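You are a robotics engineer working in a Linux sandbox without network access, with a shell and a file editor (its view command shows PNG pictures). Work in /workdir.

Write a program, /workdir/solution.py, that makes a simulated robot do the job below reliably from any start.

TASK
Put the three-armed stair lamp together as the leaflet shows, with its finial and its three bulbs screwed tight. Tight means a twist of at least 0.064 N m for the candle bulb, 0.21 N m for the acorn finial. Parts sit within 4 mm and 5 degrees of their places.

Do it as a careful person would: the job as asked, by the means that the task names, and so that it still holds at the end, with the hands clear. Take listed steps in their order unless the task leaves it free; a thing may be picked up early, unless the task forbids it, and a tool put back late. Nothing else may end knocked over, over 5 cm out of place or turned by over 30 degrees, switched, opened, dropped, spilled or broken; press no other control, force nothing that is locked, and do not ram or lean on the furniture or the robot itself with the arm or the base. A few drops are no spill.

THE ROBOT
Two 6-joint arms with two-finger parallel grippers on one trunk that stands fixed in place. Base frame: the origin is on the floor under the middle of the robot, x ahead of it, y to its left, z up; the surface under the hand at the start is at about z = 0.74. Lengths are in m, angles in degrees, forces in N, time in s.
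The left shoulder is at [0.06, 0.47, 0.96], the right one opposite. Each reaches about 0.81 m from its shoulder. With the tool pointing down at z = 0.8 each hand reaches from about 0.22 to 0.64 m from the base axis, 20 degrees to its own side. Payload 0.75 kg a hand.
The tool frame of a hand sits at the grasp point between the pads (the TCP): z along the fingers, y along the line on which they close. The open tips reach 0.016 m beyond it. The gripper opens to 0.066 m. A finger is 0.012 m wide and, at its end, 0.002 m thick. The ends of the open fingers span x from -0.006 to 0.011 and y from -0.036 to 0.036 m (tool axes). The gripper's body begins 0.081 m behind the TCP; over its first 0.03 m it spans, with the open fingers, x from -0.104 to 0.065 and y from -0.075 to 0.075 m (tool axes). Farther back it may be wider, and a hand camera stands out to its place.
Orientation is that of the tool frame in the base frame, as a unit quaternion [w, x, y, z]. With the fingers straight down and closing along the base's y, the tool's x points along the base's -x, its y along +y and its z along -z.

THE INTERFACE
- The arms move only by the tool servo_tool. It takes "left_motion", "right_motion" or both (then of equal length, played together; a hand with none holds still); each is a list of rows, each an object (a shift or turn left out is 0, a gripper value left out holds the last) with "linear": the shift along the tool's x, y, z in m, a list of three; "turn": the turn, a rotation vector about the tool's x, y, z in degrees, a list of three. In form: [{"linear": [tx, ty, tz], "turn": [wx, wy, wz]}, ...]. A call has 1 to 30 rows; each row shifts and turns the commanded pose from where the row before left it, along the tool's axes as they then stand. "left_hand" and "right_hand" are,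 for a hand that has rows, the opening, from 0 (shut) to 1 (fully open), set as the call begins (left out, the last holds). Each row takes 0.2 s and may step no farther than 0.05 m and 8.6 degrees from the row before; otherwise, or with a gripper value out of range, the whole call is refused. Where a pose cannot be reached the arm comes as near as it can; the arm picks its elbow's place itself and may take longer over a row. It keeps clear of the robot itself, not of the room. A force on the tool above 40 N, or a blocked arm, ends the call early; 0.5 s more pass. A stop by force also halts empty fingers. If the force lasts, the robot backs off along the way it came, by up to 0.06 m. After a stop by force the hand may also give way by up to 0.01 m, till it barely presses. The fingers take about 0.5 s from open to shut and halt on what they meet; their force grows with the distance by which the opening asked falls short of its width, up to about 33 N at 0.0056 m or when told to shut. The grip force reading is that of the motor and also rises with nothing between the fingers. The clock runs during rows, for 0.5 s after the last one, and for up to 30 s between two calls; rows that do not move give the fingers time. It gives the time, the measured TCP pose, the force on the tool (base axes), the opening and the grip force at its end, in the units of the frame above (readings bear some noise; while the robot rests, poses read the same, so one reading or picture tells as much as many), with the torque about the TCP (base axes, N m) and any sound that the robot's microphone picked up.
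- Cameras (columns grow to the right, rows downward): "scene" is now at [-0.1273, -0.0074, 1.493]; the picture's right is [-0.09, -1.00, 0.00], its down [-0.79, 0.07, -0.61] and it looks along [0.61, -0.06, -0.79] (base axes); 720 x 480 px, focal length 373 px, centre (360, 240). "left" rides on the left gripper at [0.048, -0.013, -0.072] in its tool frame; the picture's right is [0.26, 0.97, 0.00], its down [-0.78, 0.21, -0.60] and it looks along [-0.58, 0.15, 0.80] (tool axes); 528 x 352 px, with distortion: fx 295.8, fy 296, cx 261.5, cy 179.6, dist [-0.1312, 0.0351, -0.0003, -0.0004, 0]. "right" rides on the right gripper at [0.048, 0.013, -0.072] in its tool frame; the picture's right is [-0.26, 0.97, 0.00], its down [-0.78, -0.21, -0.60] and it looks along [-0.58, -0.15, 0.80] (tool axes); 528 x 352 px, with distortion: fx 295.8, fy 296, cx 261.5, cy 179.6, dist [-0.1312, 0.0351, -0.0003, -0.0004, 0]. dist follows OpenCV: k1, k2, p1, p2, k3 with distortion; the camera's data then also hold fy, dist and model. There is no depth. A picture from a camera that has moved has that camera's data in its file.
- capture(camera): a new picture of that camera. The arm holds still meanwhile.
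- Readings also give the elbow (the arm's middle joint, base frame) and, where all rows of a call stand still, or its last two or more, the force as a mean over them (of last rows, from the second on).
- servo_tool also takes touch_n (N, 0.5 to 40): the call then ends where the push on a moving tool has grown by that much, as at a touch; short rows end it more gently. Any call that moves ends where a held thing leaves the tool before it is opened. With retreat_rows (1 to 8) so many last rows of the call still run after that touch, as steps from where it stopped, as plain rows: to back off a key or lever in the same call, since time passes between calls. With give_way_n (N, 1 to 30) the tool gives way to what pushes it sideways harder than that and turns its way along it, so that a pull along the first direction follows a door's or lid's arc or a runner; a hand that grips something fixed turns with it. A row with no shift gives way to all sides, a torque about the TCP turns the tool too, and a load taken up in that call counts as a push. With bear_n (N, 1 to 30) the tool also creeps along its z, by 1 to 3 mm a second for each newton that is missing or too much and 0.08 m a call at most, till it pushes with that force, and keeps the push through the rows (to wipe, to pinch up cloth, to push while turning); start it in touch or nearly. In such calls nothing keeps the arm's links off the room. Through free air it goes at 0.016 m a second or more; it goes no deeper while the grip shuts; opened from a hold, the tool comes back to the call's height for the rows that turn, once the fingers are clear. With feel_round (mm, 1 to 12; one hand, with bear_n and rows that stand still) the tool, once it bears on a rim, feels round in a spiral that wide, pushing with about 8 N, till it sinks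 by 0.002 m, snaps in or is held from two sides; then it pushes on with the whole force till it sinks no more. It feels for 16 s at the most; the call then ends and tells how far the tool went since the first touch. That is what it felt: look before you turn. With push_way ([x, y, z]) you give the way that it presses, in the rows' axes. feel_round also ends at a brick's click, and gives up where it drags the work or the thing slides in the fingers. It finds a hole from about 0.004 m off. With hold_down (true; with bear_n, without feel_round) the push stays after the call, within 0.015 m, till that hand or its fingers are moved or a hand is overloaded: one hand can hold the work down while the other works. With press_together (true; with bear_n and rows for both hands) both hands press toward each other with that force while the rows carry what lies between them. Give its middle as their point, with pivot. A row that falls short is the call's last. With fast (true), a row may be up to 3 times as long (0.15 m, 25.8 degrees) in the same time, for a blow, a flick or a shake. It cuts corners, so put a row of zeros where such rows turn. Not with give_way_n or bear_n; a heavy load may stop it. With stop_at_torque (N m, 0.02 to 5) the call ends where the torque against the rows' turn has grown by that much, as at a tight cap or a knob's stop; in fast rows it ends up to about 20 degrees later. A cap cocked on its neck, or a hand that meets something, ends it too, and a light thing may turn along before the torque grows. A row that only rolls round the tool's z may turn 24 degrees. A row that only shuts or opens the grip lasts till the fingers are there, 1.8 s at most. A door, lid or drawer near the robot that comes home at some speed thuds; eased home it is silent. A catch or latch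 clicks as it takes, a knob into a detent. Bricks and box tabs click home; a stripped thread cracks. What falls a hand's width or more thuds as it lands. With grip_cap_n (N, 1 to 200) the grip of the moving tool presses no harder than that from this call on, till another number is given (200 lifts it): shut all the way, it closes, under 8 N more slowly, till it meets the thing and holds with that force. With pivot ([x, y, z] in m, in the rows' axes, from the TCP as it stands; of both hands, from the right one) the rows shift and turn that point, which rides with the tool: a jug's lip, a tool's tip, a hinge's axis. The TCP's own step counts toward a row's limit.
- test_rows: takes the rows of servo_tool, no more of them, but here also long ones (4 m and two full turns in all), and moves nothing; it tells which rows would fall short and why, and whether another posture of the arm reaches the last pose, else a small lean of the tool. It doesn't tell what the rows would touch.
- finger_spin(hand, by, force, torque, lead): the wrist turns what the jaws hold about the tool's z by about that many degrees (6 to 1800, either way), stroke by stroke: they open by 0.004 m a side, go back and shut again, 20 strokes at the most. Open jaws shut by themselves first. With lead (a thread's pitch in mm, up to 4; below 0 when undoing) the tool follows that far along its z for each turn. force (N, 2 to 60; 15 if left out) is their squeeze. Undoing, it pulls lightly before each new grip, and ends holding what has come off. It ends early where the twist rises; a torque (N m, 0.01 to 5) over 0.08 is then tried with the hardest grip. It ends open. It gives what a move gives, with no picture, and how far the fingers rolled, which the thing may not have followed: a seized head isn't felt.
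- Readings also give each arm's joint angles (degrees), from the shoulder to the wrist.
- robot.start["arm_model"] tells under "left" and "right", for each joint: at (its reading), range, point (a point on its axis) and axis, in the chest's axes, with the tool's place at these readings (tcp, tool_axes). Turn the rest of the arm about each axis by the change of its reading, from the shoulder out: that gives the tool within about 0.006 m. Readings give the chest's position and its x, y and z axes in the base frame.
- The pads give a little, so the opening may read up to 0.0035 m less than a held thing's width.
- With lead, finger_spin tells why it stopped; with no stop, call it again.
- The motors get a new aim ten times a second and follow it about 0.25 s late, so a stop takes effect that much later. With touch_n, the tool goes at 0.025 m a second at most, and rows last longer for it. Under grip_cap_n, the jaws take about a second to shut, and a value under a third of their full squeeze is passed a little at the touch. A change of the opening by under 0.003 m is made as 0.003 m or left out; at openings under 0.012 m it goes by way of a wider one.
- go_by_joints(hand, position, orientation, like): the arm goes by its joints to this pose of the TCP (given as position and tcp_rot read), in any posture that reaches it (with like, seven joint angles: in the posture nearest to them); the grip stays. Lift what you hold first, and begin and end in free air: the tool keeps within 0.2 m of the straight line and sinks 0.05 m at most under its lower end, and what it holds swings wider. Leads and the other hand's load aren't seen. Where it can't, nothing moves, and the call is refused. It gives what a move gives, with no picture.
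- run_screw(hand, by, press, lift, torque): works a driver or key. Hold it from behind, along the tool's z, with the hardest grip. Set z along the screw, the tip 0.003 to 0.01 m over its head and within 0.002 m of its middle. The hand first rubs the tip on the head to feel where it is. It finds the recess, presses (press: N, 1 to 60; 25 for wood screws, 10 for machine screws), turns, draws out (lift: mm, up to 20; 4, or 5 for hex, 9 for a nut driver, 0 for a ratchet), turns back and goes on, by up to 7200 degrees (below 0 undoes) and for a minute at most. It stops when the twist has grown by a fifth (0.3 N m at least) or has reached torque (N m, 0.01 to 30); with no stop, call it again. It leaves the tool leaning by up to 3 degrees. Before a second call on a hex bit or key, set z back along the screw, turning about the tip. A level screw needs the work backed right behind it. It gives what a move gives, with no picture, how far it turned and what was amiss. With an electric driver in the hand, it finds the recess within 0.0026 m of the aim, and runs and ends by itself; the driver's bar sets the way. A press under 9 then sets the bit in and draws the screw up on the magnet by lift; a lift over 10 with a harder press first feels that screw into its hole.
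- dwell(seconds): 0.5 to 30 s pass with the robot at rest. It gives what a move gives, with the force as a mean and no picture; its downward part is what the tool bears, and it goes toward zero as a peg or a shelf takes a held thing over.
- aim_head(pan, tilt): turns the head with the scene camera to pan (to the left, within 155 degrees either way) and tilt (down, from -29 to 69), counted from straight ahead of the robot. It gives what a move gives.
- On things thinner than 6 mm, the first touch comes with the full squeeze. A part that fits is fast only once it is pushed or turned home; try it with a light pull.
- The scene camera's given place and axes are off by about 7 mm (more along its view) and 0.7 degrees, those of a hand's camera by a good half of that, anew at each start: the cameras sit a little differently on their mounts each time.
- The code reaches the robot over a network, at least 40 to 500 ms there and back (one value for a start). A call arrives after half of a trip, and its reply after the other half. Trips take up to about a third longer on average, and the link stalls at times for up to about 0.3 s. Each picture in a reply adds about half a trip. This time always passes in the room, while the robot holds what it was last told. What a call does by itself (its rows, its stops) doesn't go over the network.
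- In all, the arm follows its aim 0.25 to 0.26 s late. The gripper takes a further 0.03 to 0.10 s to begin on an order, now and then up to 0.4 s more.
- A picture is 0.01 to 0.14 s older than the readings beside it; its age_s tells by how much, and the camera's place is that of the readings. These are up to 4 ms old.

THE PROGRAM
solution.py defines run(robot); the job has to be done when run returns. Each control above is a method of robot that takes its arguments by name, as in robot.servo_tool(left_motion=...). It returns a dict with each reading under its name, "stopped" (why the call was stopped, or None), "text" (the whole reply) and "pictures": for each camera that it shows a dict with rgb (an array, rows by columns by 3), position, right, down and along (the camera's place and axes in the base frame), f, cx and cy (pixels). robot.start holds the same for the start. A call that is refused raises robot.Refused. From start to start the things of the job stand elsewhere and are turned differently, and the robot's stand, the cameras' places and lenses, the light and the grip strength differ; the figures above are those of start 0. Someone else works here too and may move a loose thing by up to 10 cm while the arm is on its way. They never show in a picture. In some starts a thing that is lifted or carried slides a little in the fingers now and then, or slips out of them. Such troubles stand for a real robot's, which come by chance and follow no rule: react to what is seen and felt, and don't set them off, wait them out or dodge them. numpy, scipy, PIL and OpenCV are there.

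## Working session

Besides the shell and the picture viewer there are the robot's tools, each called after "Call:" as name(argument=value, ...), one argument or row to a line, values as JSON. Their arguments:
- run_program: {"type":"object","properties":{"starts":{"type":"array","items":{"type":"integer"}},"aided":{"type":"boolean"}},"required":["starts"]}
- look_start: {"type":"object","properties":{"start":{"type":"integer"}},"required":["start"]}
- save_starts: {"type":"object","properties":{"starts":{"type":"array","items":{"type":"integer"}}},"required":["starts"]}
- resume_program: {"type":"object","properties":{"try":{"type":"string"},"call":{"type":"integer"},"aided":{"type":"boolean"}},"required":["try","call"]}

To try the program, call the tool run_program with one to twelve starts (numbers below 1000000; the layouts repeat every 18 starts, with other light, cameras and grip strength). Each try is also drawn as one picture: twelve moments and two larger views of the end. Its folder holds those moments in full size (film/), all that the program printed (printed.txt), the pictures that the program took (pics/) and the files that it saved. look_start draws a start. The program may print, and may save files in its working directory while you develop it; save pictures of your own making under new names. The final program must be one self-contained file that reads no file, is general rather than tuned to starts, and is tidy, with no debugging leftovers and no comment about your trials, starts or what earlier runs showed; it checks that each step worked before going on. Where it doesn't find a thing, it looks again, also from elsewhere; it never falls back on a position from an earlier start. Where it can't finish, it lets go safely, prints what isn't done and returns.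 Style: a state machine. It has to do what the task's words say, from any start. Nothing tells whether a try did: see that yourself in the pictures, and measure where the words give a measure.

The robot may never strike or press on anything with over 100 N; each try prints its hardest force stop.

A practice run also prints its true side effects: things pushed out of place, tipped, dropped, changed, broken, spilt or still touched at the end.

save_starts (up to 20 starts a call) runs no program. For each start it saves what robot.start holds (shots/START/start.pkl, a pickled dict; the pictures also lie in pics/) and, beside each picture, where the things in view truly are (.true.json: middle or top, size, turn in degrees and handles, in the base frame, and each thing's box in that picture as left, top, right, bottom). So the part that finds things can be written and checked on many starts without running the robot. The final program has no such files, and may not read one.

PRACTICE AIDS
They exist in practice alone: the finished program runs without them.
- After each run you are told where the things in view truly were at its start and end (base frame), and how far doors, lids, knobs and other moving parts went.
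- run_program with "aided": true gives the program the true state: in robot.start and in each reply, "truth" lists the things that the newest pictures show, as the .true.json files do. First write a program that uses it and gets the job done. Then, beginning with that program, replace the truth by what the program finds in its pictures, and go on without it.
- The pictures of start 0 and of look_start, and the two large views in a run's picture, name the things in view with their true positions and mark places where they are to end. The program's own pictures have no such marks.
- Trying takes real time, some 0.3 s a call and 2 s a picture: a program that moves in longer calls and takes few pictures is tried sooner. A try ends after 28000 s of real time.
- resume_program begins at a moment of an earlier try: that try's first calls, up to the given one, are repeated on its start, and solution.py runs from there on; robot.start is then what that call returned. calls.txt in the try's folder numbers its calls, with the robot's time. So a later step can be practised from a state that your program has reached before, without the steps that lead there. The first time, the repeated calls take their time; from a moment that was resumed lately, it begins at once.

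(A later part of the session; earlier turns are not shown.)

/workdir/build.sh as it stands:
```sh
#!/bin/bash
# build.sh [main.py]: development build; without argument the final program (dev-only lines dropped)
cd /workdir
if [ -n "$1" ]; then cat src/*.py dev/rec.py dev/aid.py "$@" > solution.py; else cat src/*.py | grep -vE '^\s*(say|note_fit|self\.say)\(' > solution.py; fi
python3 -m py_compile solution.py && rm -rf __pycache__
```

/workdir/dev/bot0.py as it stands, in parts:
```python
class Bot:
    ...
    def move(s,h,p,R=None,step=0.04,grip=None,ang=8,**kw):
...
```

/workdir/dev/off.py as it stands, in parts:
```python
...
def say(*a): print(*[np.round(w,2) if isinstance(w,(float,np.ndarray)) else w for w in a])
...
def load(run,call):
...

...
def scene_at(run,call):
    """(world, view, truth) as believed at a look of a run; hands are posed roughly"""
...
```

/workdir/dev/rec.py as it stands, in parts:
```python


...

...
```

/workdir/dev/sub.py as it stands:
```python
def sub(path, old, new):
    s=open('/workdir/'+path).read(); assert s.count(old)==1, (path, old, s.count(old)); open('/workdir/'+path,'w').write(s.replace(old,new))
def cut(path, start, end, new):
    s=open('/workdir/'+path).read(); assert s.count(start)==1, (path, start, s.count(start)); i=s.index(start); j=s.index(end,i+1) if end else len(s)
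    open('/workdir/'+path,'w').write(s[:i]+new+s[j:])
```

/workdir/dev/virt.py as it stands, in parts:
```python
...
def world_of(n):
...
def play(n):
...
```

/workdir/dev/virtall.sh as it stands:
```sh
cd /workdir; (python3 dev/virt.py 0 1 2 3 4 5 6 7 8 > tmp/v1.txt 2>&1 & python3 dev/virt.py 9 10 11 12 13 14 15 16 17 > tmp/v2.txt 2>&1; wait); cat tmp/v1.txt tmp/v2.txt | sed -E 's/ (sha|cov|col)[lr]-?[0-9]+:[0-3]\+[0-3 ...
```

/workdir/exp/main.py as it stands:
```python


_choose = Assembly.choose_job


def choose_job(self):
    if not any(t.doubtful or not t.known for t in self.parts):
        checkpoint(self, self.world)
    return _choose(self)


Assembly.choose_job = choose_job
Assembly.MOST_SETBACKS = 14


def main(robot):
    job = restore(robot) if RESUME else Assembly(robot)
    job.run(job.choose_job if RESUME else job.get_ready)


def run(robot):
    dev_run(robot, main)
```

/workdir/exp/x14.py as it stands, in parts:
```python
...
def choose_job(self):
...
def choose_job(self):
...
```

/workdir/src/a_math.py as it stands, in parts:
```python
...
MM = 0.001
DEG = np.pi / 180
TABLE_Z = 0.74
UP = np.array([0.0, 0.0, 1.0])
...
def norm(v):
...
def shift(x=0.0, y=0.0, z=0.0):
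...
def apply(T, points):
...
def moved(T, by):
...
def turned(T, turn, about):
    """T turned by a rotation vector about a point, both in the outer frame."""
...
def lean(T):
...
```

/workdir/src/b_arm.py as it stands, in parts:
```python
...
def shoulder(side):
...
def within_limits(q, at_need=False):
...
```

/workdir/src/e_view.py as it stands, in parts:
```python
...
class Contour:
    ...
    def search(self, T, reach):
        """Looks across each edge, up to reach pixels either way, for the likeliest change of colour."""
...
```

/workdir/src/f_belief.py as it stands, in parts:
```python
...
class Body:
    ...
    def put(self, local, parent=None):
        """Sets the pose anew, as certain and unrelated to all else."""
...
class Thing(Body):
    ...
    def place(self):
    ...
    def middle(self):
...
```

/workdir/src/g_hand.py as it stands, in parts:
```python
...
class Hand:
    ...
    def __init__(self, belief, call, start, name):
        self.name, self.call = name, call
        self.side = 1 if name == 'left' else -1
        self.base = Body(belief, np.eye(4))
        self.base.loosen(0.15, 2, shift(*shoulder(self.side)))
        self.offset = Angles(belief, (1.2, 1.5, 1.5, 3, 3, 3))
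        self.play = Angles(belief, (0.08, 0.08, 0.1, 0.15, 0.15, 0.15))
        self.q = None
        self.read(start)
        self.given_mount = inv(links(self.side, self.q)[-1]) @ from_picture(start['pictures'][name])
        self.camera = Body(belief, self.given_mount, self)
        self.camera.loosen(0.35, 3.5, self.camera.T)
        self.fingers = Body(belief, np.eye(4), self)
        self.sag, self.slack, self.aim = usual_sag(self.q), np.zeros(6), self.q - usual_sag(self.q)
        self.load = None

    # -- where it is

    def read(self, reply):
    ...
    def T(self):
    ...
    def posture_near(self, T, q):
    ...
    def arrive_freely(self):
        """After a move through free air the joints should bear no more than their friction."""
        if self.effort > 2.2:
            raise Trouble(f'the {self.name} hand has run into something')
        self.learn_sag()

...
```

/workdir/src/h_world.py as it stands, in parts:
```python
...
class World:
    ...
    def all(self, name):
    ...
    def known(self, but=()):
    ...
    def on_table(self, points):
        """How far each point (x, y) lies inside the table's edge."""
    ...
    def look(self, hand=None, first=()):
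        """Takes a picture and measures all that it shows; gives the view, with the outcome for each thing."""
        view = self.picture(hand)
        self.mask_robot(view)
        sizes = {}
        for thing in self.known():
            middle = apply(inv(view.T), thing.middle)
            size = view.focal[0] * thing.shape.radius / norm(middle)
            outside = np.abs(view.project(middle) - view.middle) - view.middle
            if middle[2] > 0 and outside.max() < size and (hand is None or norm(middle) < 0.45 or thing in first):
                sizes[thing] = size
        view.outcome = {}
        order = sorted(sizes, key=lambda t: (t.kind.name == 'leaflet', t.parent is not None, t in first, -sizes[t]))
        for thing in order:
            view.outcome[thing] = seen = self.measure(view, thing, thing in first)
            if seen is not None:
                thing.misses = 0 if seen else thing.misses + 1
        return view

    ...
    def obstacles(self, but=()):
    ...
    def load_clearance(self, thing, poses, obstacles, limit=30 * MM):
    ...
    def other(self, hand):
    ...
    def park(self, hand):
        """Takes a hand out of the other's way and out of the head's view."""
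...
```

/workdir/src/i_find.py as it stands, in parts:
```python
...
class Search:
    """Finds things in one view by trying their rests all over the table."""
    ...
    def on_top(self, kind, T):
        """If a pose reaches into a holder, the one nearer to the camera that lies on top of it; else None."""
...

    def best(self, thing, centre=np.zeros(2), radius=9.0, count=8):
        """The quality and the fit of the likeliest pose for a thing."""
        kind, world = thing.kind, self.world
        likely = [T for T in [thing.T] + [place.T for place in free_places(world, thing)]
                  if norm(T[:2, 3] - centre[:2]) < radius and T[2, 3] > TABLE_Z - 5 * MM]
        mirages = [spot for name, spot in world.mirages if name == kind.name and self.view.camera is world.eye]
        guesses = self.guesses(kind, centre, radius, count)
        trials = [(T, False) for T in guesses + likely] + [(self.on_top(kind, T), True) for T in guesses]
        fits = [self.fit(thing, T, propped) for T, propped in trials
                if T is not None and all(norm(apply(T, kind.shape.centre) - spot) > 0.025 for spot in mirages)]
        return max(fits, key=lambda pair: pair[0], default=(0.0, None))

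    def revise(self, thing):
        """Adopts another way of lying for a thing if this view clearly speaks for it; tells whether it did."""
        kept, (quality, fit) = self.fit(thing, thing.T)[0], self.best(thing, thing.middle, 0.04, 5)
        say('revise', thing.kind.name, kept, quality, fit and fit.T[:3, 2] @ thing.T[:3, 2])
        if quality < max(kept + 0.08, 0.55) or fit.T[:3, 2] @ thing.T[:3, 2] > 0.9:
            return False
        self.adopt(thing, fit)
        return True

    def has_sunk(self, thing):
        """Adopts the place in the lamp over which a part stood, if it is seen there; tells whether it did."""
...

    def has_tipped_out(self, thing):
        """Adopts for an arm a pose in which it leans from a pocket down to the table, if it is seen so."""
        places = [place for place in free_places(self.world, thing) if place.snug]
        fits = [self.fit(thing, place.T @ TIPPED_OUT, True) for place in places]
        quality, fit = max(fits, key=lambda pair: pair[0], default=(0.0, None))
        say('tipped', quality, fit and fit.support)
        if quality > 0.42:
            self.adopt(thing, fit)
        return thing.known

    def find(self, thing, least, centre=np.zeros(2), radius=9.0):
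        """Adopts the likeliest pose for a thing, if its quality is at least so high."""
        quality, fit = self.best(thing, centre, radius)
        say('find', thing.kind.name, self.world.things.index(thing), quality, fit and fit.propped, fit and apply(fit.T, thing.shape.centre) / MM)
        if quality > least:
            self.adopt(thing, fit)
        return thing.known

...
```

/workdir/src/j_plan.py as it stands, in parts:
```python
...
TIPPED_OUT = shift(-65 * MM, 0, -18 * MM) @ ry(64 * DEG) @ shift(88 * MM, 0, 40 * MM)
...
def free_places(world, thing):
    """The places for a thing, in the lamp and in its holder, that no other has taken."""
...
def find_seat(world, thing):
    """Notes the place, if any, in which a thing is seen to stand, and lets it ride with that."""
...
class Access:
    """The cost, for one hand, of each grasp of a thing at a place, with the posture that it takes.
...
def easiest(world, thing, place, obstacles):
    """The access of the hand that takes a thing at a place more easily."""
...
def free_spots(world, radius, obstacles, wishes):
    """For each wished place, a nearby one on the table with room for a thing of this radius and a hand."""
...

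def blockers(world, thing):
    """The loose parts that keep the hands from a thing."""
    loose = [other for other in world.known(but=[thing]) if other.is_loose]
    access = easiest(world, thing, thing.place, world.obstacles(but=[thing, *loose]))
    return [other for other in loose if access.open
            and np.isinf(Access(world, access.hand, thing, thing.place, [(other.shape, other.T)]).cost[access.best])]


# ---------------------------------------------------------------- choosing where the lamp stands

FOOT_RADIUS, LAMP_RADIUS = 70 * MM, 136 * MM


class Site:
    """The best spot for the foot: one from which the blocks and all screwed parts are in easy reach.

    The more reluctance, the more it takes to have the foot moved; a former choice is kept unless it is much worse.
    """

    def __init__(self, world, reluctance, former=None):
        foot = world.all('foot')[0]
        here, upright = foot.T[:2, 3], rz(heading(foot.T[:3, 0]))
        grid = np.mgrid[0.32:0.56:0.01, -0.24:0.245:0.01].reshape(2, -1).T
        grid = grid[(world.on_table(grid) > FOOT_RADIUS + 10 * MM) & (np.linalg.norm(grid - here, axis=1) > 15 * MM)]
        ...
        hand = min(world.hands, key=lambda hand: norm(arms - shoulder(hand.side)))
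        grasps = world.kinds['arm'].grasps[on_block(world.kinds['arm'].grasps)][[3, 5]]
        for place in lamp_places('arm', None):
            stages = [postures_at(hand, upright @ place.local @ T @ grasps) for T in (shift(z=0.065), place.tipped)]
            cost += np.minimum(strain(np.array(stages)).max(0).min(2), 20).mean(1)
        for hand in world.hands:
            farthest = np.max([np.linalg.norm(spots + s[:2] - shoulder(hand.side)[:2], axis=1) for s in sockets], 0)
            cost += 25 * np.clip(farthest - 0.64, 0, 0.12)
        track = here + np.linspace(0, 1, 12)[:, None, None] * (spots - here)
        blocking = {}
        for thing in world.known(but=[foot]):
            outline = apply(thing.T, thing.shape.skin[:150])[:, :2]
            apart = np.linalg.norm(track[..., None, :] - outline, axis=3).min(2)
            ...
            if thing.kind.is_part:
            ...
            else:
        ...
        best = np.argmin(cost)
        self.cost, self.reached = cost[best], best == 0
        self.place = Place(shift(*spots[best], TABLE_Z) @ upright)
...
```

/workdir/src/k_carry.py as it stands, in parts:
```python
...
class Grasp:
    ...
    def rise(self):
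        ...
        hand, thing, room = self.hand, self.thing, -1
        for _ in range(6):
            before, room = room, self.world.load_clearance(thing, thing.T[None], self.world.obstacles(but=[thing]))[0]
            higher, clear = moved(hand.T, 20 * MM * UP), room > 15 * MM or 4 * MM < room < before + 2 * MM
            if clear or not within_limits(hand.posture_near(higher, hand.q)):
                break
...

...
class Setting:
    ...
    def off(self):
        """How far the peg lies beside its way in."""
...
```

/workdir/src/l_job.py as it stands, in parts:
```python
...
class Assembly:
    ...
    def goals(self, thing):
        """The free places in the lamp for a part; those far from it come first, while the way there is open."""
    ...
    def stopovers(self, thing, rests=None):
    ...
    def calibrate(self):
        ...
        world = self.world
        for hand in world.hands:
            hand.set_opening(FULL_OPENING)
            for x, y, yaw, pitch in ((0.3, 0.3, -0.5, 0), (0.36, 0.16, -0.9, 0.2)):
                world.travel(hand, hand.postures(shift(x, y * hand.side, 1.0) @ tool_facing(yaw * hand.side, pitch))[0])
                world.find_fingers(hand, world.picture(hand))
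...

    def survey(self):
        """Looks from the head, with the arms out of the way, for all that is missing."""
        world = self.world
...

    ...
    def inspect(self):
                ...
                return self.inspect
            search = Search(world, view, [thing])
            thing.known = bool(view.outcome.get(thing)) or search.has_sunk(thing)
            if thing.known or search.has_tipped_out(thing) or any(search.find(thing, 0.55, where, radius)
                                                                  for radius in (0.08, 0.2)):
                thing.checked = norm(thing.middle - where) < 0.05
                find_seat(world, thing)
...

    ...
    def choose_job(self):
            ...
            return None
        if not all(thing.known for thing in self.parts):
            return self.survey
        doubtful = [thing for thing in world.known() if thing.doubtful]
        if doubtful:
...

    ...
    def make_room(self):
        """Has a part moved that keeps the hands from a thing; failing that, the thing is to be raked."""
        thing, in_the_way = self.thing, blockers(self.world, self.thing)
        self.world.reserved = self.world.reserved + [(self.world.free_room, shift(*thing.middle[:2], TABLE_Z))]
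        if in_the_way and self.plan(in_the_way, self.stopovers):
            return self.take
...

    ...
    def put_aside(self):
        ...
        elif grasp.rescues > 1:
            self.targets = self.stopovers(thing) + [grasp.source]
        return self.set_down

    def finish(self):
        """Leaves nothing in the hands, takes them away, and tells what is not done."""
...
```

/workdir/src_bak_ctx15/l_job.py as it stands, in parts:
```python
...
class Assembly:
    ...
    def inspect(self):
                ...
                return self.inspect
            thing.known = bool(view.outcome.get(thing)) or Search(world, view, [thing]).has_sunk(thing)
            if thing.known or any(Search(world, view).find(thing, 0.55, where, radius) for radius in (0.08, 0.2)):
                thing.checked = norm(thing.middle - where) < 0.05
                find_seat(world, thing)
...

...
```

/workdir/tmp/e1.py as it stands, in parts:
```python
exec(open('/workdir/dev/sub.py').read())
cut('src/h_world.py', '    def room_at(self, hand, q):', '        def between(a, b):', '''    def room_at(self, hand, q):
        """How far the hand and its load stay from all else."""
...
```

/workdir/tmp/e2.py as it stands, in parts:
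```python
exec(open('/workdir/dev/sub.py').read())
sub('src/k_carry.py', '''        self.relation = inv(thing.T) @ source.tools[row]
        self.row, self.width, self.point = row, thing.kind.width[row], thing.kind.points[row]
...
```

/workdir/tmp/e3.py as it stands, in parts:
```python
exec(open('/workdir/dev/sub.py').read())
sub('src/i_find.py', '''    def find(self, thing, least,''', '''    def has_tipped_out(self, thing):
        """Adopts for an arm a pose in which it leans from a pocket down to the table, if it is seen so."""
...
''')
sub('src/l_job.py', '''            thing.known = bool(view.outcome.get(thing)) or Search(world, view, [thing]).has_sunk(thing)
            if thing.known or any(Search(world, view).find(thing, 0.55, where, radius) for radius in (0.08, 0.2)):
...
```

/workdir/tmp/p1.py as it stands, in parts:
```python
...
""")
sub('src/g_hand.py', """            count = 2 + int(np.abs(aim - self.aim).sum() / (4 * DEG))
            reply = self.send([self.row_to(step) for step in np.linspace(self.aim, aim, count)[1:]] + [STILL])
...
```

```bash
cd /workdir && cat > tmp/e4.py <<'E'
exec(open('/workdir/dev/sub.py').read())
cut('src/i_find.py', '    def has_tipped_out(', '    def find(self, thing, least,', '')
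sub('src/l_job.py', '''            search = Search(world, view, [thing])
            thing.known = bool(view.outcome.get(thing)) or search.has_sunk(thing)
            if thing.known or search.has_tipped_out(thing) or any(search.find(thing, 0.55, where, radius)
                                                                  for radius in (0.08, 0.2)):
''', '''            thing.known = bool(view.outcome.get(thing)) or Search(world, view, [thing]).has_sunk(thing)
            if thing.known or any(Search(world, view).find(thing, 0.55, where, radius) for radius in (0.08, 0.2)):
''')
cut('src/i_find.py', '    def best(self, thing,', '    def revise(', '''    def best(self, thing, centre=np.zeros(2), radius=9.0, count=8):
        """The quality and the fit of the likeliest pose for a thing.

        An arm may also lean from a pocket down to the table. It gets a bonus then, for it hardly shows against the foot.
        """
        kind, world = thing.kind, self.world
        places = [place for place in free_places(world, thing) if norm(place.T[:2, 3] - centre[:2]) < radius]
        likely = [thing.T] * bool(norm(thing.T[:2, 3] - centre[:2]) < radius and thing.T[2, 3] > TABLE_Z - 5 * MM)
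        mirages = [spot for name, spot in world.mirages if name == kind.name and self.view.camera is world.eye]
        guesses = self.guesses(kind, centre, radius, count)
        trials = [(T, False, 0) for T in guesses + likely + [place.T for place in places]]
        trials += [(self.on_top(kind, T), True, 0) for T in guesses]
        trials += [(place.T @ TIPPED_OUT, True, 0.25) for place in places if place.snug]
        fits = [(quality + bonus, fit) for T, propped, bonus in trials
                if T is not None and all(norm(apply(T, kind.shape.centre) - spot) > 0.025 for spot in mirages)
                for quality, fit in [self.fit(thing, T, propped)]]
        return max(fits, key=lambda pair: pair[0], default=(0.0, None))

''')
sub('src/h_world.py', '''                thing.misses = 0 if seen else thing.misses + 1
''', '''                thing.misses = 0 if seen else thing.misses + (1 if hand or not thing.is_loose else 3)
''')
sub('src/g_hand.py', '''        self.load = None

''', '''        self.load, self.has_bumped = None, False

''')
sub('src/g_hand.py', '''        if self.effort > 2.2:
''', '''        if self.effort > 2.2:
            self.has_bumped = True
''')
sub('src/k_carry.py', '''        for _ in range(6):
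            before, room = room,''', '''        for step in range(6):
            before, room = room,''')
sub('src/k_carry.py', '''            if clear or not within_limits(hand.posture_near(higher, hand.q)):''', '''            if (clear and step >= 2 * hand.has_bumped) or not within_limits(hand.posture_near(higher, hand.q)):''')
sub('src/l_job.py', '''        for hand in world.hands:
            world.park(hand)
        pan, tilt''', '''        for hand in world.hands:
            hand.has_bumped = False
            world.park(hand)
        pan, tilt''')
sub('src/l_job.py', '''        if not all(thing.known for thing in self.parts):
            return self.survey
        doubtful''', '''        if not all(thing.known for thing in self.parts) or any(hand.has_bumped for hand in world.hands):
            return self.survey
        doubtful''')
sub('src/l_job.py', '''            self.targets = self.stopovers(thing) + [grasp.source]
''', '''            self.targets = self.stopovers(thing) + [grasp.source]
        elif grasp.hand.has_bumped and not self.targets[0].in_lamp:
            self.targets = [grasp.source]
''')
sub('src/l_job.py', '''        """Looks from the head, with the arms out of the way, for all that is missing."""''', '''        """Looks from the head, with the arms out of the way, for all that is missing or may have moved."""''')
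E
python3 tmp/e4.py; cat > tmp/t3.py <<'E'
exec(open('/workdir/dev/off.py').read())
import functools
log_of=functools.lru_cache(2)(log_of); pic_files=functools.lru_cache(2)(pic_files)
for run,calls,k in (('034_start127',(216,218,222),9),('036_start126',(190,192,196),9),('036_start130',(168,228),None),('036_start131',(176,),7)):
  L=log_of(run)
  for c in calls:
    c=next(n[1] for n in L['notes'] if n[0]=='look' and n[1]>=c)
    w,v,truth=scene_at(run,c); th=w.things[k or (7 if c<200 else 9)]; th.known=False
    q,f=Search(w,v,[th]).best(th,w.things[3].middle,0.25)
    say(run,c,q,f and lean(f.T)/DEG,f and apply(f.T,th.shape.centre)/MM,[(t['centre'],t['tilt']) for t in truth if t['name']=='lamp arm' and t['tilt']>20])
E
python3 tmp/t3.py
```

```text
034_start127 216 0.79 64.32 [302.7  120.23 794.36] [([0.307, 0.117, 0.795], 64)]
034_start127 218 0.79 65.09 [301.65 120.38 795.03] [([0.307, 0.117, 0.795], 64)]
034_start127 222 0.85 64.34 [304.31 120.17 794.08] [([0.307, 0.117, 0.795], 64)]
036_start126 190 0.59 65.22 [293.85 116.23 792.93] [([0.295, 0.119, 0.795], 65)]
036_start126 192 0.59 65.0 [296.27 119.52 793.23] [([0.295, 0.119, 0.795], 65)]
036_start126 196 0.71 66.0 [294.27 118.89 796.53] [([0.295, 0.119, 0.795], 65)]
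036_start130 169 0.79 64.24 [355.13 183.04 794.28] [([0.354, 0.184, 0.795], 65)]
036_start130 229 0.73 51.43 [384.98 219.97 759.84] [([0.673, 0.49, 0.759], 57), ([0.383, 0.22, 0.763], 52)]
036_start131 177 0.74 90.03 [383.38 233.63 760.27] [([0.386, 0.236, 0.759], 90), ([0.679, 0.461, 0.759], 57)]
```

```bash
cd /workdir && cat > tmp/t6.py <<'E'
exec(open('/workdir/dev/off.py').read())
import os,re
src=open('/workdir/src/j_plan.py').read(); src=src[src.index('class Site:'):]
src=src.replace("        track = here","        self.ins=np.min([world.on_table(spots+s[:2]) for s in sockets],0); self.el=elbows.min(1); self.c0=cost.copy(); cost+=W*np.maximum(0.03-self.ins,0)\n        track = here").replace("        self.cost, self.reached","        self.b=best\n        self.cost, self.reached")
exec(src)
for d in sorted(glob.glob('/workdir/runs/03[14]*')):
    run=os.path.basename(d); ck=min(int(re.findall(r'ckpt_(\d+)',f)[0]) for f in glob.glob(d+'/ckpt_*'))
    job=load(run,ck); line=run[-3:]
    for W in (0,40,100):
        s=Site(job.world,4.0)
        line+=f' | {np.round(s.place.T[:2,3]/MM)} in {s.ins[s.b]/MM:4.0f} el {s.el[s.b]/DEG:3.0f} c {s.c0[s.b]:4.1f} n{len(s.in_the_way)}'
    print(line,flush=True)
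E
python3 tmp/t6.py
```

```text
103 | [340. 100.] in   24 el  54 c  7.5 n3 | [350. 100.] in   34 el  50 c  7.6 n3 | [350. 100.] in   34 el  50 c  7.6 n3
104 | [350.  60.] in   24 el  43 c 17.0 n1 | [350.  60.] in   24 el  43 c 17.0 n1 | [350.  60.] in   24 el  43 c 17.0 n1
105 | [320.  90.] in    7 el  46 c  7.9 n4 | [320.  90.] in    7 el  46 c  7.9 n4 | [330.  90.] in   17 el  41 c  8.6 n4
106 | [350. 130.] in  -12 el  50 c 18.8 n3 | [350. 130.] in  -12 el  50 c 18.8 n3 | [360. 130.] in   -2 el  46 c 19.1 n3
107 | [340.  50.] in   26 el  35 c 18.9 n3 | [340.  50.] in   26 el  35 c 18.9 n3 | [340.  50.] in   26 el  35 c 18.9 n3
108 | [350.  70.] in   11 el  53 c  7.4 n2 | [350.  70.] in   11 el  53 c  7.4 n2 | [370.  90.] in   31 el  52 c  7.7 n2
109 | [320.  50.] in   15 el  47 c  6.2 n2 | [320.  50.] in   15 el  47 c  6.2 n2 | [320.  50.] in   15 el  47 c  6.2 n2
110 | [350.  90.] in   17 el  56 c  8.5 n2 | [350.  90.] in   17 el  56 c  8.5 n2 | [360.  90.] in   27 el  53 c  9.0 n2
111 | [330.  90.] in  -16 el  58 c  8.3 n1 | [330.  90.] in  -16 el  58 c  8.3 n1 | [360.  90.] in   14 el  49 c  9.7 n1
112 | [380. 120.] in   74 el  44 c  8.7 n2 | [380. 120.] in   74 el  44 c  8.7 n2 | [380. 120.] in   74 el  44 c  8.7 n2
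113 | [350. 140.] in   -6 el  63 c  8.7 n2 | [380. 150.] in   24 el  59 c  8.4 n2 | [390. 150.] in   34 el  57 c  8.4 n2
117 | [340.  90.] in   15 el  47 c  7.7 n1 | [340.  90.] in   15 el  47 c  7.7 n1 | [350. 100.] in   25 el  47 c  8.0 n1
114 | [330. 100.] in   10 el  54 c  7.8 n3 | [340.  90.] in   19 el  46 c  8.0 n3 | [350.  90.] in   29 el  41 c  8.7 n3
115 | [400. 210.] in  -19 el  57 c 18.4 n2 | [420. 210.] in    1 el  49 c 18.4 n2 | [430. 210.] in   11 el  45 c 18.8 n2
116 | [320. 110.] in   46 el  56 c  7.3 n1 | [320. 110.] in   46 el  56 c  7.3 n1 | [320. 110.] in   46 el  56 c  7.3 n1
118 | [400. 160.] in    8 el  42 c 10.1 n2 | [400. 160.] in    8 el  42 c 10.1 n2 | [400. 160.] in    8 el  42 c 10.1 n2
119 | [340. 130.] in  -20 el  51 c 18.1 n5 | [360. 140.] in   -0 el  48 c 18.2 n4 | [370. 150.] in   10 el  49 c 18.1 n5
120 | [320.  80.] in   12 el  32 c 20.4 n1 | [340. 150.] in   31 el  57 c 18.1 n1 | [340. 150.] in   31 el  57 c 18.1 n1
121 | [340. 100.] in   28 el  50 c  7.5 n3 | [340. 100.] in   28 el  50 c  7.5 n3 | [340. 100.] in   28 el  50 c  7.5 n3
122 | [330.  50.] in   21 el  47 c 16.4 n1 | [330.  50.] in   21 el  47 c 16.4 n1 | [330.  50.] in   21 el  47 c 16.4 n1
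123 | [320.  90.] in    6 el  47 c  7.7 n4 | [320.  90.] in    6 el  47 c  7.7 n4 | [330.  90.] in   16 el  43 c  8.2 n4
124 | [330. 110.] in  -12 el  45 c 18.8 n3 | [330. 110.] in  -12 el  45 c 18.8 n3 | [350. 130.] in    8 el  46 c 19.1 n3
125 | [340.  40.] in   30 el  31 c 19.8 n3 | [340.  40.] in   30 el  31 c 19.8 n3 | [340.  40.] in   30 el  31 c 19.8 n3
127 | [340.  60.] in   15 el  47 c 16.3 n2 | [340.  60.] in   15 el  47 c 16.3 n2 | [350.  70.] in   24 el  47 c 16.5 n2
```

```bash
cd /workdir && python3 - <<'E'
exec(open('/workdir/dev/sub.py').read())
sub('src/j_plan.py', '''        track = here + np.linspace''', '''        cost += 100 * np.maximum(25 * MM - np.min([world.on_table(spots + s[:2]) for s in sockets], 0), 0)
        track = here + np.linspace''')
sub('src/j_plan.py', '''one from which the blocks and all screwed parts are in easy reach.
''', '''one where the blocks and all screwed parts are in easy reach, over the table.
''')
E
awk 'length>120{print FILENAME": "FNR": "length}' src/*.py | grep -v xxx | while IFS=: read f n l; do sed -n "${n}p" $f | grep -vE '^\s*(say|note_fit|self\.say)\(' | cut -c1-60 | sed "s|^|$f:$n |"; done; dev/virtall.sh
```

```text
src/i_find.py: 93         An arm may also lean from a pocket down to the tablebash: dev/virtall.sh: Permission denied
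```

```bash
cd /workdir && python3 - <<'E'
exec(open('/workdir/dev/sub.py').read())
sub('src/i_find.py', "An arm may also lean from a pocket down to the table. It gets a bonus then, for it hardly shows against the foot.", "An arm may also lean from a pocket to the table. It gets a bonus then, for it hardly shows against the foot.")
E
bash dev/virtall.sh | cut -c1-250
```

```text
Traceback (most recent call last):
  File "/workdir/dev/virt.py", line 70, in <module>
    for n in map(int,sys.argv[1:]): play(n)
                                    ~~~~^^^
  File "/workdir/dev/virt.py", line 66, in play
    out.append(s); t.put(p.local,p.parent); job.slides+=t is job.foot; find_seat(w,t)
                                            ^^^^^^^^^^
AttributeError: 'Assembly' object has no attribute 'slides'
Traceback (most recent call last):
  File "/workdir/dev/virt.py", line 70, in <module>
    for n in map(int,sys.argv[1:]): play(n)
                                    ~~~~^^^
  File "/workdir/dev/virt.py", line 66, in play
    out.append(s); t.put(p.local,p.parent); job.slides+=t is job.foot; find_seat(w,t)
                                            ^^^^^^^^^^
AttributeError: 'Assembly' object has no attribute 'slides'
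```

```bash
cd /workdir && cat dev/virt.py | sed -n 1,70p
```

```text
# virt.py N...: plans a whole job on a saved start by teleporting things (no simulator)
exec(open('/workdir/dev/off.py').read())
import json,os
catalogue=lambda: KINDS
_say=say
def say(*a): pass
def world_of(n):
    class R:
        class Refused(Exception): pass
        start=pickle.load(open(f'/workdir/shots/{n}/start.pkl','rb'))
        def capture(s,camera): return dict(pictures={camera:s.start['pictures'][camera]})
    job=Assembly(R()); w=job.world
    v=w.picture(); w.mask_robot(v); w.find_table(v)
    cache=f'/workdir/tmp/lay_{n}.pkl'
    if not os.path.exists(cache):
        tr=json.load(open(f'/workdir/shots/{n}/pics/000_scene.true.json')); tr=tr['things'] if isinstance(tr,dict) else tr
        s=Search(w,v); out=[]
        for t in w.things:
            x=next((x for x in tr if NAMES.get(x['name'])==t.kind.name),None)
            if x is None: out.append(None); continue
            tr.remove(x); c=np.array(x['centre']); k=t.kind.name; yaw=x['yaw']*DEG+(np.pi/2 if k in('foot','leaflet') else 0)
            T=rz(yaw)@(t.kind.rests[0] if k!='arm' else ry(x['tilt']*DEG*(x['tilt']<5)))
            if x['tilt']>20:
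                q,fit=s.best(t,c,0.03 if k!='arm' else 0.07)
                if q>0.3 and (k!='arm' or abs(lean(fit.T)/DEG-x['tilt'])<15): T=fit.T if k=='arm' else rz(heading(fit.T[:3,2])-heading(t.kind.rests[0][:3,2]))@t.kind.rests[0]
                elif k=='arm': T=rz(yaw)@rx(x['tilt']*DEG); print('guess arm')
                else: print('guess',k)
            P=t.shape.point; mid=(P.min(0)+P.max(0))/2
            T=moved(T,c-apply(T,mid))
            if k!='arm': T=moved(T,(TABLE_Z-apply(T,P)[:,2].min())*UP)
            out.append(T); t.put(T); t.known=True; s.explain(t)
        pickle.dump(out,open(cache,'wb'))
    for t,T in zip(w.things,pickle.load(open(cache,'rb'))):
        t.known=t.checked=T is not None
        if t.known: t.put(T)
    for t in job.parts:
        if t.known: find_seat(w,t)
    for h in w.hands: h.q=PARKED.copy()
    job.parts=[t for t in job.parts if t.known]
    w.things=[t for t in w.things if t.known]
    return job
def play(n):
    job=world_of(n); w=job.world; out=[]; t0=time.time()
    for _ in range(45):
        try:
            st=job.choose_job()
            if st==job.make_room: out.append('ROOM'); st=st()
            if st==job.rake:
                t=job.thing
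                r=Rake(w,t); out.append(f'RAKE {t.kind.name} {(t.middle*1000).round()} {r.hand.name} {r.opening}'); t.put(moved(t.T,r.STROKE*unit((r.path[2]-r.path[1])[:3,3]))); t.troubles+=1; continue
        except Trouble as e:
            out.append(f'\n  !!{e} {(job.thing.middle*1000).round()} z-head {heading(job.thing.T[:3,2])/DEG:.0f}'); t=job.thing; t.checked=True
            g=job.goals(t)
            if not g: break
            t.put(g[0].local,g[0].parent); find_seat(w,t); continue
        t=job.thing
        if st==job.fasten:
            try:
                if t.kind.torque or t.kind.name=='arm': (Screwing if t.kind.torque else Pushing)(w,t)
            except Trouble as e: out.append(f'!!{e}')
            t.done=True
        elif st==job.take:
            m=job.move; p=m.target.place; k=t.kind
            s=f"{k.name[:3]}{m.hand.name[0]}{k.pitch[m.grasp]/DEG:.0f}{'n'*int(k.leeway[m.grasp]<.008)}:{m.source.cost[m.grasp]:.0f}+{m.cost-m.source.cost[m.grasp]:.0f}"
            if not p.in_lamp: s+=f'>({p.T[0,3]*100:.0f},{p.T[1,3]*100:.0f})' if p.parent is None else '>H'
            out.append(s); t.put(p.local,p.parent); job.slides+=t is job.foot; find_seat(w,t)
        else: break
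    print(n,' '.join(out),f'{time.time()-t0:.0f}s',flush=True)
if __name__=='__main__':
    for n in map(int,sys.argv[1:]): play(n)
```

```bash
cd /workdir && sed -i 's/job.slides+=t is job.foot; //; s/r.STROKE\*unit((r.path\[2\]-r.path\[1\])\[:3,3\])/r.move/' dev/virt.py && bash dev/virtall.sh | cut -c1-250
```

```text
0 covl0>(36,32) bulr75>(54,-10) fool30>(35,7) . . . . . . bulr98>(28,-17) . 14s
1 covl0>(62,48) foor30>(34,6) . . . . . bulr-90>(41,-4) . bulr-90>(41,-4) . 15s
2 bulr-90>(40,-31) bulr-98>(52,-36) arml-30>(43,62) fool30>(36,9) . arml-35n:4+3 arml20n:4+4 finr90>(35,-20) . . bulr-75:1+4 . 19s
3 covr30>(54,-20) foor30>(36,9) . . . . bulr-75:1+4 bulr90>(57,-18) . bulr90>(57,-18) . shal45:2+6 13s
4 coll22>(30,-11) bulr-52>H fool30>(37,12) . . . . . . . shar22>(32,-14) 12s
5 covr30>(52,-9) arml-30>(68,50) fool30>(38,15) . . arml-30n:5+4 . . . bulr-105:6+1>(34,-12) . shar0>(33,-11) 20s
6 covl0>(32,50) finr68>(29,-12) arml-30>(59,55) foor30>(35,13) . arml25n:5+3 arml-52>(48,11) arml20n:5+4 . . bulr-75:4+3 bull75:2+9 28s
7 covr38>(38,-29) arml-15>(68,16) fool-30>(42,21) . . arml-22>(42,56) arml-30n:4+4 ROOM RAKE cover [ 375. -290.  754.] right 0.016 ROOM RAKE cover [ 445. -290.  754.] right 0.016 ROOM RAKE cover [ 480. -351.  754.] right 0.016 ROOM RAKE cover [ 419. 
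8 bull-98>(35,41) fool-30>(33,11) . . arml-60>(49,22) arml25n:4+3 . bulr68:1+10 bull-90>(41,21) . ROOM shar22>(68,-30) bulr112>(48,-19) . shar22>(30,-11) 19s
9 covr0>(52,-23) fool30>(34,10) . . . . . . . shar22>(39,-7) 9s
10 covl30>(36,-14) finl-90>(36,38) fool30>(39,15) . . . finl-60:6+2 . . bulr-90>(39,-9) . shar38>(38,-8) 13s
11 colr30>(58,-8) covl0>(32,41) bulr68>(29,-32) arml-22>(37,52) ROOM RAKE bulb [ 735. -260.  754.] right 0.066 fool-30>(37,14) . arml25n:4+3 arml20n:5+4 . . . bulr82>(34,-2) . 28s
12 coll30>(46,-7) fool-30>(33,16) . . . . . . ROOM shar0>(48,-24) bulr-120>(33,-3) . shar0>(33,-2) 12s
13 shar7>(56,-22) covr30>(68,-28) arml-38>(63,41) fool30>(36,12) . . arml20n:5+4 . . . . shar0>(35,-9) 24s
14 bull-90>(41,36) foor30>(33,6) . . arml-60>(48,52) arml25n:4+3 . . . bull-52:5+1 14s
15 covl-7>(28,37) arml-68:4+1>(60,48) foor30>(33,12) . . arml25n:6+3 finr98>(28,-20) . . bulr60:1+7 bulr-98>(36,-4) bulr-90>(40,-1) . 25s
16 colr15>(36,-22) covl30>(63,12) finr82>(42,-12) foor30>(35,13) . . . . . . bulr82>(29,-5) . 15s
17 covr15>(52,-23) coll0>(33,32) arml-22>(39,47) foor30>(34,5) . . arml20n:4+4 . . . bulr75:1+9 17s
```

```bash
cd /workdir && grep '^7 ' tmp/v1.txt | cut -c1-900; cat > tmp/t7.py <<'E'
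src=open('/workdir/dev/virt.py').read().split("if __name__")[0]
exec(src)
job=world_of(7); w=job.world
for t in w.things: print(t.kind.name,np.round(t.middle/MM))
for _ in range(45):
    st=job.choose_job(); t=job.thing
    if st==job.make_room: break
    if st==job.fasten: t.done=True
    else: p=job.move.target.place; t.put(p.local,p.parent); find_seat(w,t)
print(t.kind.name,t.middle)
obs=w.obstacles(but=[t])
for name,pl in [('here',t.place)]+[('goal',g) for g in job.goals(t)]+[('stop',s) for s in stopovers(w,t)]:
    say(name,pl.T[:2,3]/MM,[round(float(Access(w,h,t,pl,obs).cost.min()),1) for h in w.hands])
E
python3 tmp/t7.py
```

```text
7 covr38:1+1>(38,-29) arml-15:0+1>(68,16) fool-30:0+0>(42,21) arml25:0+1 arml25:0+1 arml-22:1+1>(42,56) arml-30n:4+4 ROOM RAKE cover [ 375. -290.  754.] right 0.016 ROOM RAKE cover [ 445. -290.  754.] right 0.016 ROOM RAKE cover [ 480. -351.  754.] right 0.016 ROOM RAKE cover [ 419. -316.  754.] right 0.016 ROOM shar38:1+1>(68,-12) ROOM RAKE cover [ 480. -351.  754.] right 0.016 ROOM RAKE cover [ 550. -351.  754.] right 0.016 ROOM RAKE cover [ 480. -351.  754.] right 0.016 ROOM RAKE cover [ 445. -290.  754.] right 0.016 ROOM RAKE cover [ 515. -290.  754.] right 0.016 ROOM RAKE cover [ 480. -351.  754.] right 0.016 ROOM RAKE cover [ 541. -316.  754.] right 0.016 ROOM RAKE cover [ 471. -316.  754.] right 0.016 ROOM RAKE cover [ 541. -316.  754.] right 0.016 ROOM RAKE cover [ 601. -281.  754.] right 0.016 ROOM RAKE cover [ 601. -211.  754.] right 0.016 ROOM RAKE cover [ 671. -211.  754.] ri
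arm holder [538. 396. 757.]
bulb holder [ 490. -150.  750.]
foot [515. 154. 834.]
shade [572. -51. 780.]
shade [ 556. -307.  780.]
shade [ 404. -154.  780.]
arm [630. 538. 771.]
arm [412. 298. 771.]
arm [473. 570. 771.]
cover [377. 146. 754.]
bulb [412. -71. 754.]
bulb [433.  15. 754.]
bulb [356.  25. 754.]
column [401. 421. 770.]
finial [494.  20. 754.]
cover [ 0.38 -0.29  0.75]
```

```bash
cd /workdir && sed -i 's/^    say(name,/    _say(name,/' tmp/t7.py && python3 tmp/t7.py | tail -14
```

```text
bulb [433.  15. 754.]
bulb [356.  25. 754.]
column [401. 421. 770.]
finial [494.  20. 754.]
cover [ 0.38 -0.29  0.75]
here [ 375. -290.] [inf, 0.0]
goal [420. 210.] [0.2, inf]
stop [ 375. -290.] [inf, 0.0]
stop [630.  70.] [3.3, inf]
stop [360. 535.] [0.0, inf]
stop [645. 115.] [1.1, inf]
stop [ 615. -185.] [inf, 0.2]
stop [ 375. -380.] [inf, 0.0]
stop [ 435. -380.] [inf, 0.0]
```

```bash
cd /workdir && cat > tmp/e5.py <<'E'
exec(open('/workdir/dev/sub.py').read())
cut('src/j_plan.py', 'def blockers(world, thing):', '# ---------------------------------------------------------------- choosing where', '''def blockers(world, thing):
    """A spot that has to be free for a thing's sake, and the loose parts that are in the way there.

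    They keep the hands from the thing or, if it can be taken, lie where it could pass from hand to hand.
    """
    loose = [other for other in world.known(but=[thing]) if other.is_loose]
    fixed = world.obstacles(but=[thing, *loose])
    if easiest(world, thing, thing.place, world.obstacles(but=[thing])).open:
        for spot in free_spots(world, thing.shape.radius, fixed + world.reserved, [(0.33, 0)]):
            return spot, [other for other in loose
                          if norm(other.middle[:2] - spot) < thing.shape.radius + other.shape.radius + 60 * MM]
    access = easiest(world, thing, thing.place, fixed)
    costs = [Access(world, access.hand, thing, thing.place, [(other.shape, other.T)]).cost for other in loose]
    return thing.middle[:2], [other for other, cost in zip(loose, costs) if access.open and np.isinf(cost[access.best])]


''')
sub('src/l_job.py', '''        """Has a part moved that keeps the hands from a thing; failing that, the thing is to be raked."""
        thing, in_the_way = self.thing, blockers(self.world, self.thing)
        self.world.reserved = self.world.reserved + [(self.world.free_room, shift(*thing.middle[:2], TABLE_Z))]
''', '''        """Has a part moved that is in a thing's way; failing that, the thing is to be raked."""
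        thing, (spot, in_the_way) = self.thing, blockers(self.world, self.thing)
        self.world.reserved = self.world.reserved + [(self.world.free_room, shift(*spot, TABLE_Z))]
''')
E
python3 tmp/e5.py; python3 dev/virt.py 7 8 12 11 | cut -c1-700
```

```text
7 covr38:1+1>(38,-29) arml-15:0+1>(68,16) fool-30:0+0>(42,21) arml25:0+1 arml25:0+1 arml-22:1+1>(42,56) arml-30n:4+4 ROOM bulr-52:2+2>H ROOM bulr-82:1+1>(41,-38) covr0:0+0>(36,-4) covl22:0+0 coll0:0+0 finr52:3+2>(34,5) finl0:0+0 bull-60:1+1 bulr-45:2+1 bulr-75:3+4 shal-45:1+1 shar-45:1+1 shal-52:2+1 17s
8 bull-98:1+1>(35,41) fool-30:0+0>(33,11) arml-35:1+2 arml-35:1+2 arml-60:0+0>(49,22) arml25n:4+3 covl0:0+0 coll0:0+0 finr52:1+1 bulr68:1+10 bull-90:1+1>(41,21) bull-52:2+1 ROOM shar22:0+0>(68,-30) bulr112:2+2>(48,-19) bulr-75:1+3 shar7:0+0 shar-45:1+1 shar22:0+0>(30,-11) shal-22:1+0 21s
12 coll30:1+0>(46,-7) fool-30:0+0>(33,16) arml25:0+1 arml-35:1+2 arml20:1+2 covl0:0+0 coll30:0+1 finr45:1+1 bulr-52:2+1 bulr-45:2+1 ROOM shar0:0+0>(48,-24) bulr-120:1+1>(33,-3) bull-75:1+2 shar-30:1+1 shar-45:1+1 shar0:0+0>(33,-2) shal0:0+0 13s
11 colr30:0+0>(58,-8) covl0:0+0>(32,41) bulr68:1+1>(29,-32) arml-22:0+1>(37,52) ROOM RAKE bulb [ 735. -260.  754.] right 0.066 fool-30:0+0>(37,14) arml25:1+1 arml25n:4+3 arml20n:5+4 covl-15:0+0 colr45:1+3 finr75:1+3 bulr45:2+3 bulr-60:1+2 bulr82:1+1>(34,-2) bull-68:1+2 shal-22:0+0 shar-38:0+1 shar-30:0+1 31s
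```

```bash
cd /workdir && cat > dev/stress.py <<'E'
# stress.py FIRST COUNT: virtual plans on jittered layouts with one part moved; prints only the awkward ones
src=open('/workdir/dev/virt.py').read().split("if __name__")[0]
src=src.replace("def play(n):\n    job=world_of(n)","def play(n):\n    job=jitter(world_of(n%18),n)")
src=src.replace("    print(n,' '.join(out)","    left=[t.kind.name for t in job.parts if t is not job.foot and not t.done]; txt=' '.join(out)\n    if not(left or '!!' in txt or txt.count('RAKE')>1 or len(out)>27): return print(n,'ok',len(out),txt.count('ROOM'),txt.count('RAKE'),flush=True)\n    print(n,left,' '.join(out)")
src=src.replace("range(45)","range(70)")
exec(src)
def jitter(job,n):
    w=job.world; rng=np.random.default_rng(n)
    for t in w.things:
        if t.parent is None: t.put(moved(turned(t.T,rng.normal(0,1.5)*DEG*UP,t.middle),rng.normal(0,2,3)*MM*(1-UP)))
    loose=[t for t in job.parts if t.seat is None]
    for t in rng.choice(loose,2,replace=False):
        for _ in range(30):
            a=rng.uniform(0,7); T=moved(turned(t.T,rng.uniform(-.5,.5)*UP,t.middle),rng.uniform(.04,.1)*np.array([np.cos(a),np.sin(a),0]))
            c=apply(T,t.shape.centre)
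            if w.on_table(c[:2])>0.05 and min(norm((c-shoulder(s))[:2]) for s in(1,-1))<0.66 and w.load_clearance(t,moved(T,8*MM*UP)[None],w.obstacles(but=[t]))[0]>6*MM: t.put(T); break
    return job
for n in range(int(sys.argv[1]),int(sys.argv[1])+int(sys.argv[2])): play(n)
E
(python3 dev/stress.py 0 27 > tmp/s1.txt 2>&1 & python3 dev/stress.py 27 27 > tmp/s2.txt 2>&1; wait); cat tmp/s1.txt tmp/s2.txt | grep ' ok ' | tr '\n' ';' | sed 's/ ok / /g'; echo; cat tmp/s1.txt tmp/s2.txt | grep -v ' ok ' | cut -c1-800
```

```text
Still running in the background as job /tmp/bash_jobs.1000/37314ec9a040 (pid 15067).
```

```bash
cat /tmp/bash_jobs.1000/37314ec9a040/stdout /tmp/bash_jobs.1000/37314ec9a040/stderr | cut -c1-900
```

```text
0 16 0 0;1 16 0 0;2 18 0 0;3 16 0 0;4 15 0 0;5 18 1 0;6 17 0 0;7 24 3 0;8 17 0 0;9 14 0 0;10 19 1 1;11 21 2 1;12 18 1 0;13 18 0 0;14 16 0 0;15 18 0 0;16 16 0 0;17 18 0 0;18 16 0 0;19 15 0 0;20 18 0 0;21 16 0 0;22 15 0 0;23 17 0 0;24 17 0 0;25 26 4 0;26 19 1 0;27 16 1 0;28 18 0 0;29 22 2 1;30 19 1 0;31 17 0 0;32 16 0 0;33 16 0 0;34 17 0 0;35 16 0 0;36 16 0 0;37 16 0 0;38 18 0 0;39 19 1 0;40 15 0 0;41 19 1 1;42 20 0 0;43 18 0 0;44 18 0 0;45 15 0 0;46 17 0 0;47 22 1 1;48 15 0 0;49 19 1 0;50 16 0 0;51 25 3 0;52 20 1 0;53 16 0 0;
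```

```bash
cd /workdir && cat dev/aid.py | head -40; rm -rf src_bak_ctx16; cp -r src src_bak_ctx16; ./build.sh exp/main.py
```

```text
# ---- development aids
NAMES = {'lamp foot': 'foot', 'lamp arm': 'arm', 'fluted shade': 'shade', 'hub cover': 'cover', 'turned column': 'column',
         'candle bulb': 'bulb', 'acorn finial': 'finial', 'bulb holder': 'bulb holder', 'arm holder': 'arm holder',
         'leaflet': 'leaflet'}
NOTES = []


def say(*words):
    NOTES.append(('say', len(REC.calls), ' '.join(str(np.round(w, 2)) if isinstance(w, (float, np.ndarray)) else str(w) for w in words)))


def note_fit(self, view, thing, fit):
    if fit is not None:
        J = thing.against(view.camera)
        c = adjoint(inv(thing.level_frame) @ thing.T)
        NOTES.append(('fit', len(REC.calls), self.things.index(thing), thing.kind.name, fit.support, fit.edges, c @ fit.step,
                      np.sqrt(np.diag(c @ J @ self.belief.P @ J.T @ c.T)), inv(view.T) @ fit.T))


_look = World.look


def _look_noted(self, hand=None, first=()):
    view = _look(self, hand, first)
    NOTES.append(('look', len(REC.calls), hand.name if hand else 'scene', view.T.copy(),
                  [(i, t.kind.name, t.T.copy(), view.outcome.get(t, '-')) for i, t in enumerate(self.things) if t.known],
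                  [(h.T.copy(), h.opening, h.offset.value.copy()) for h in self.hands]))
    return view


World.look = _look_noted


def dev_run(robot, main):
    global REC
    import traceback
    np.set_printoptions(precision=2, suppress=True, linewidth=200)
    REC = Recorder(robot)
```

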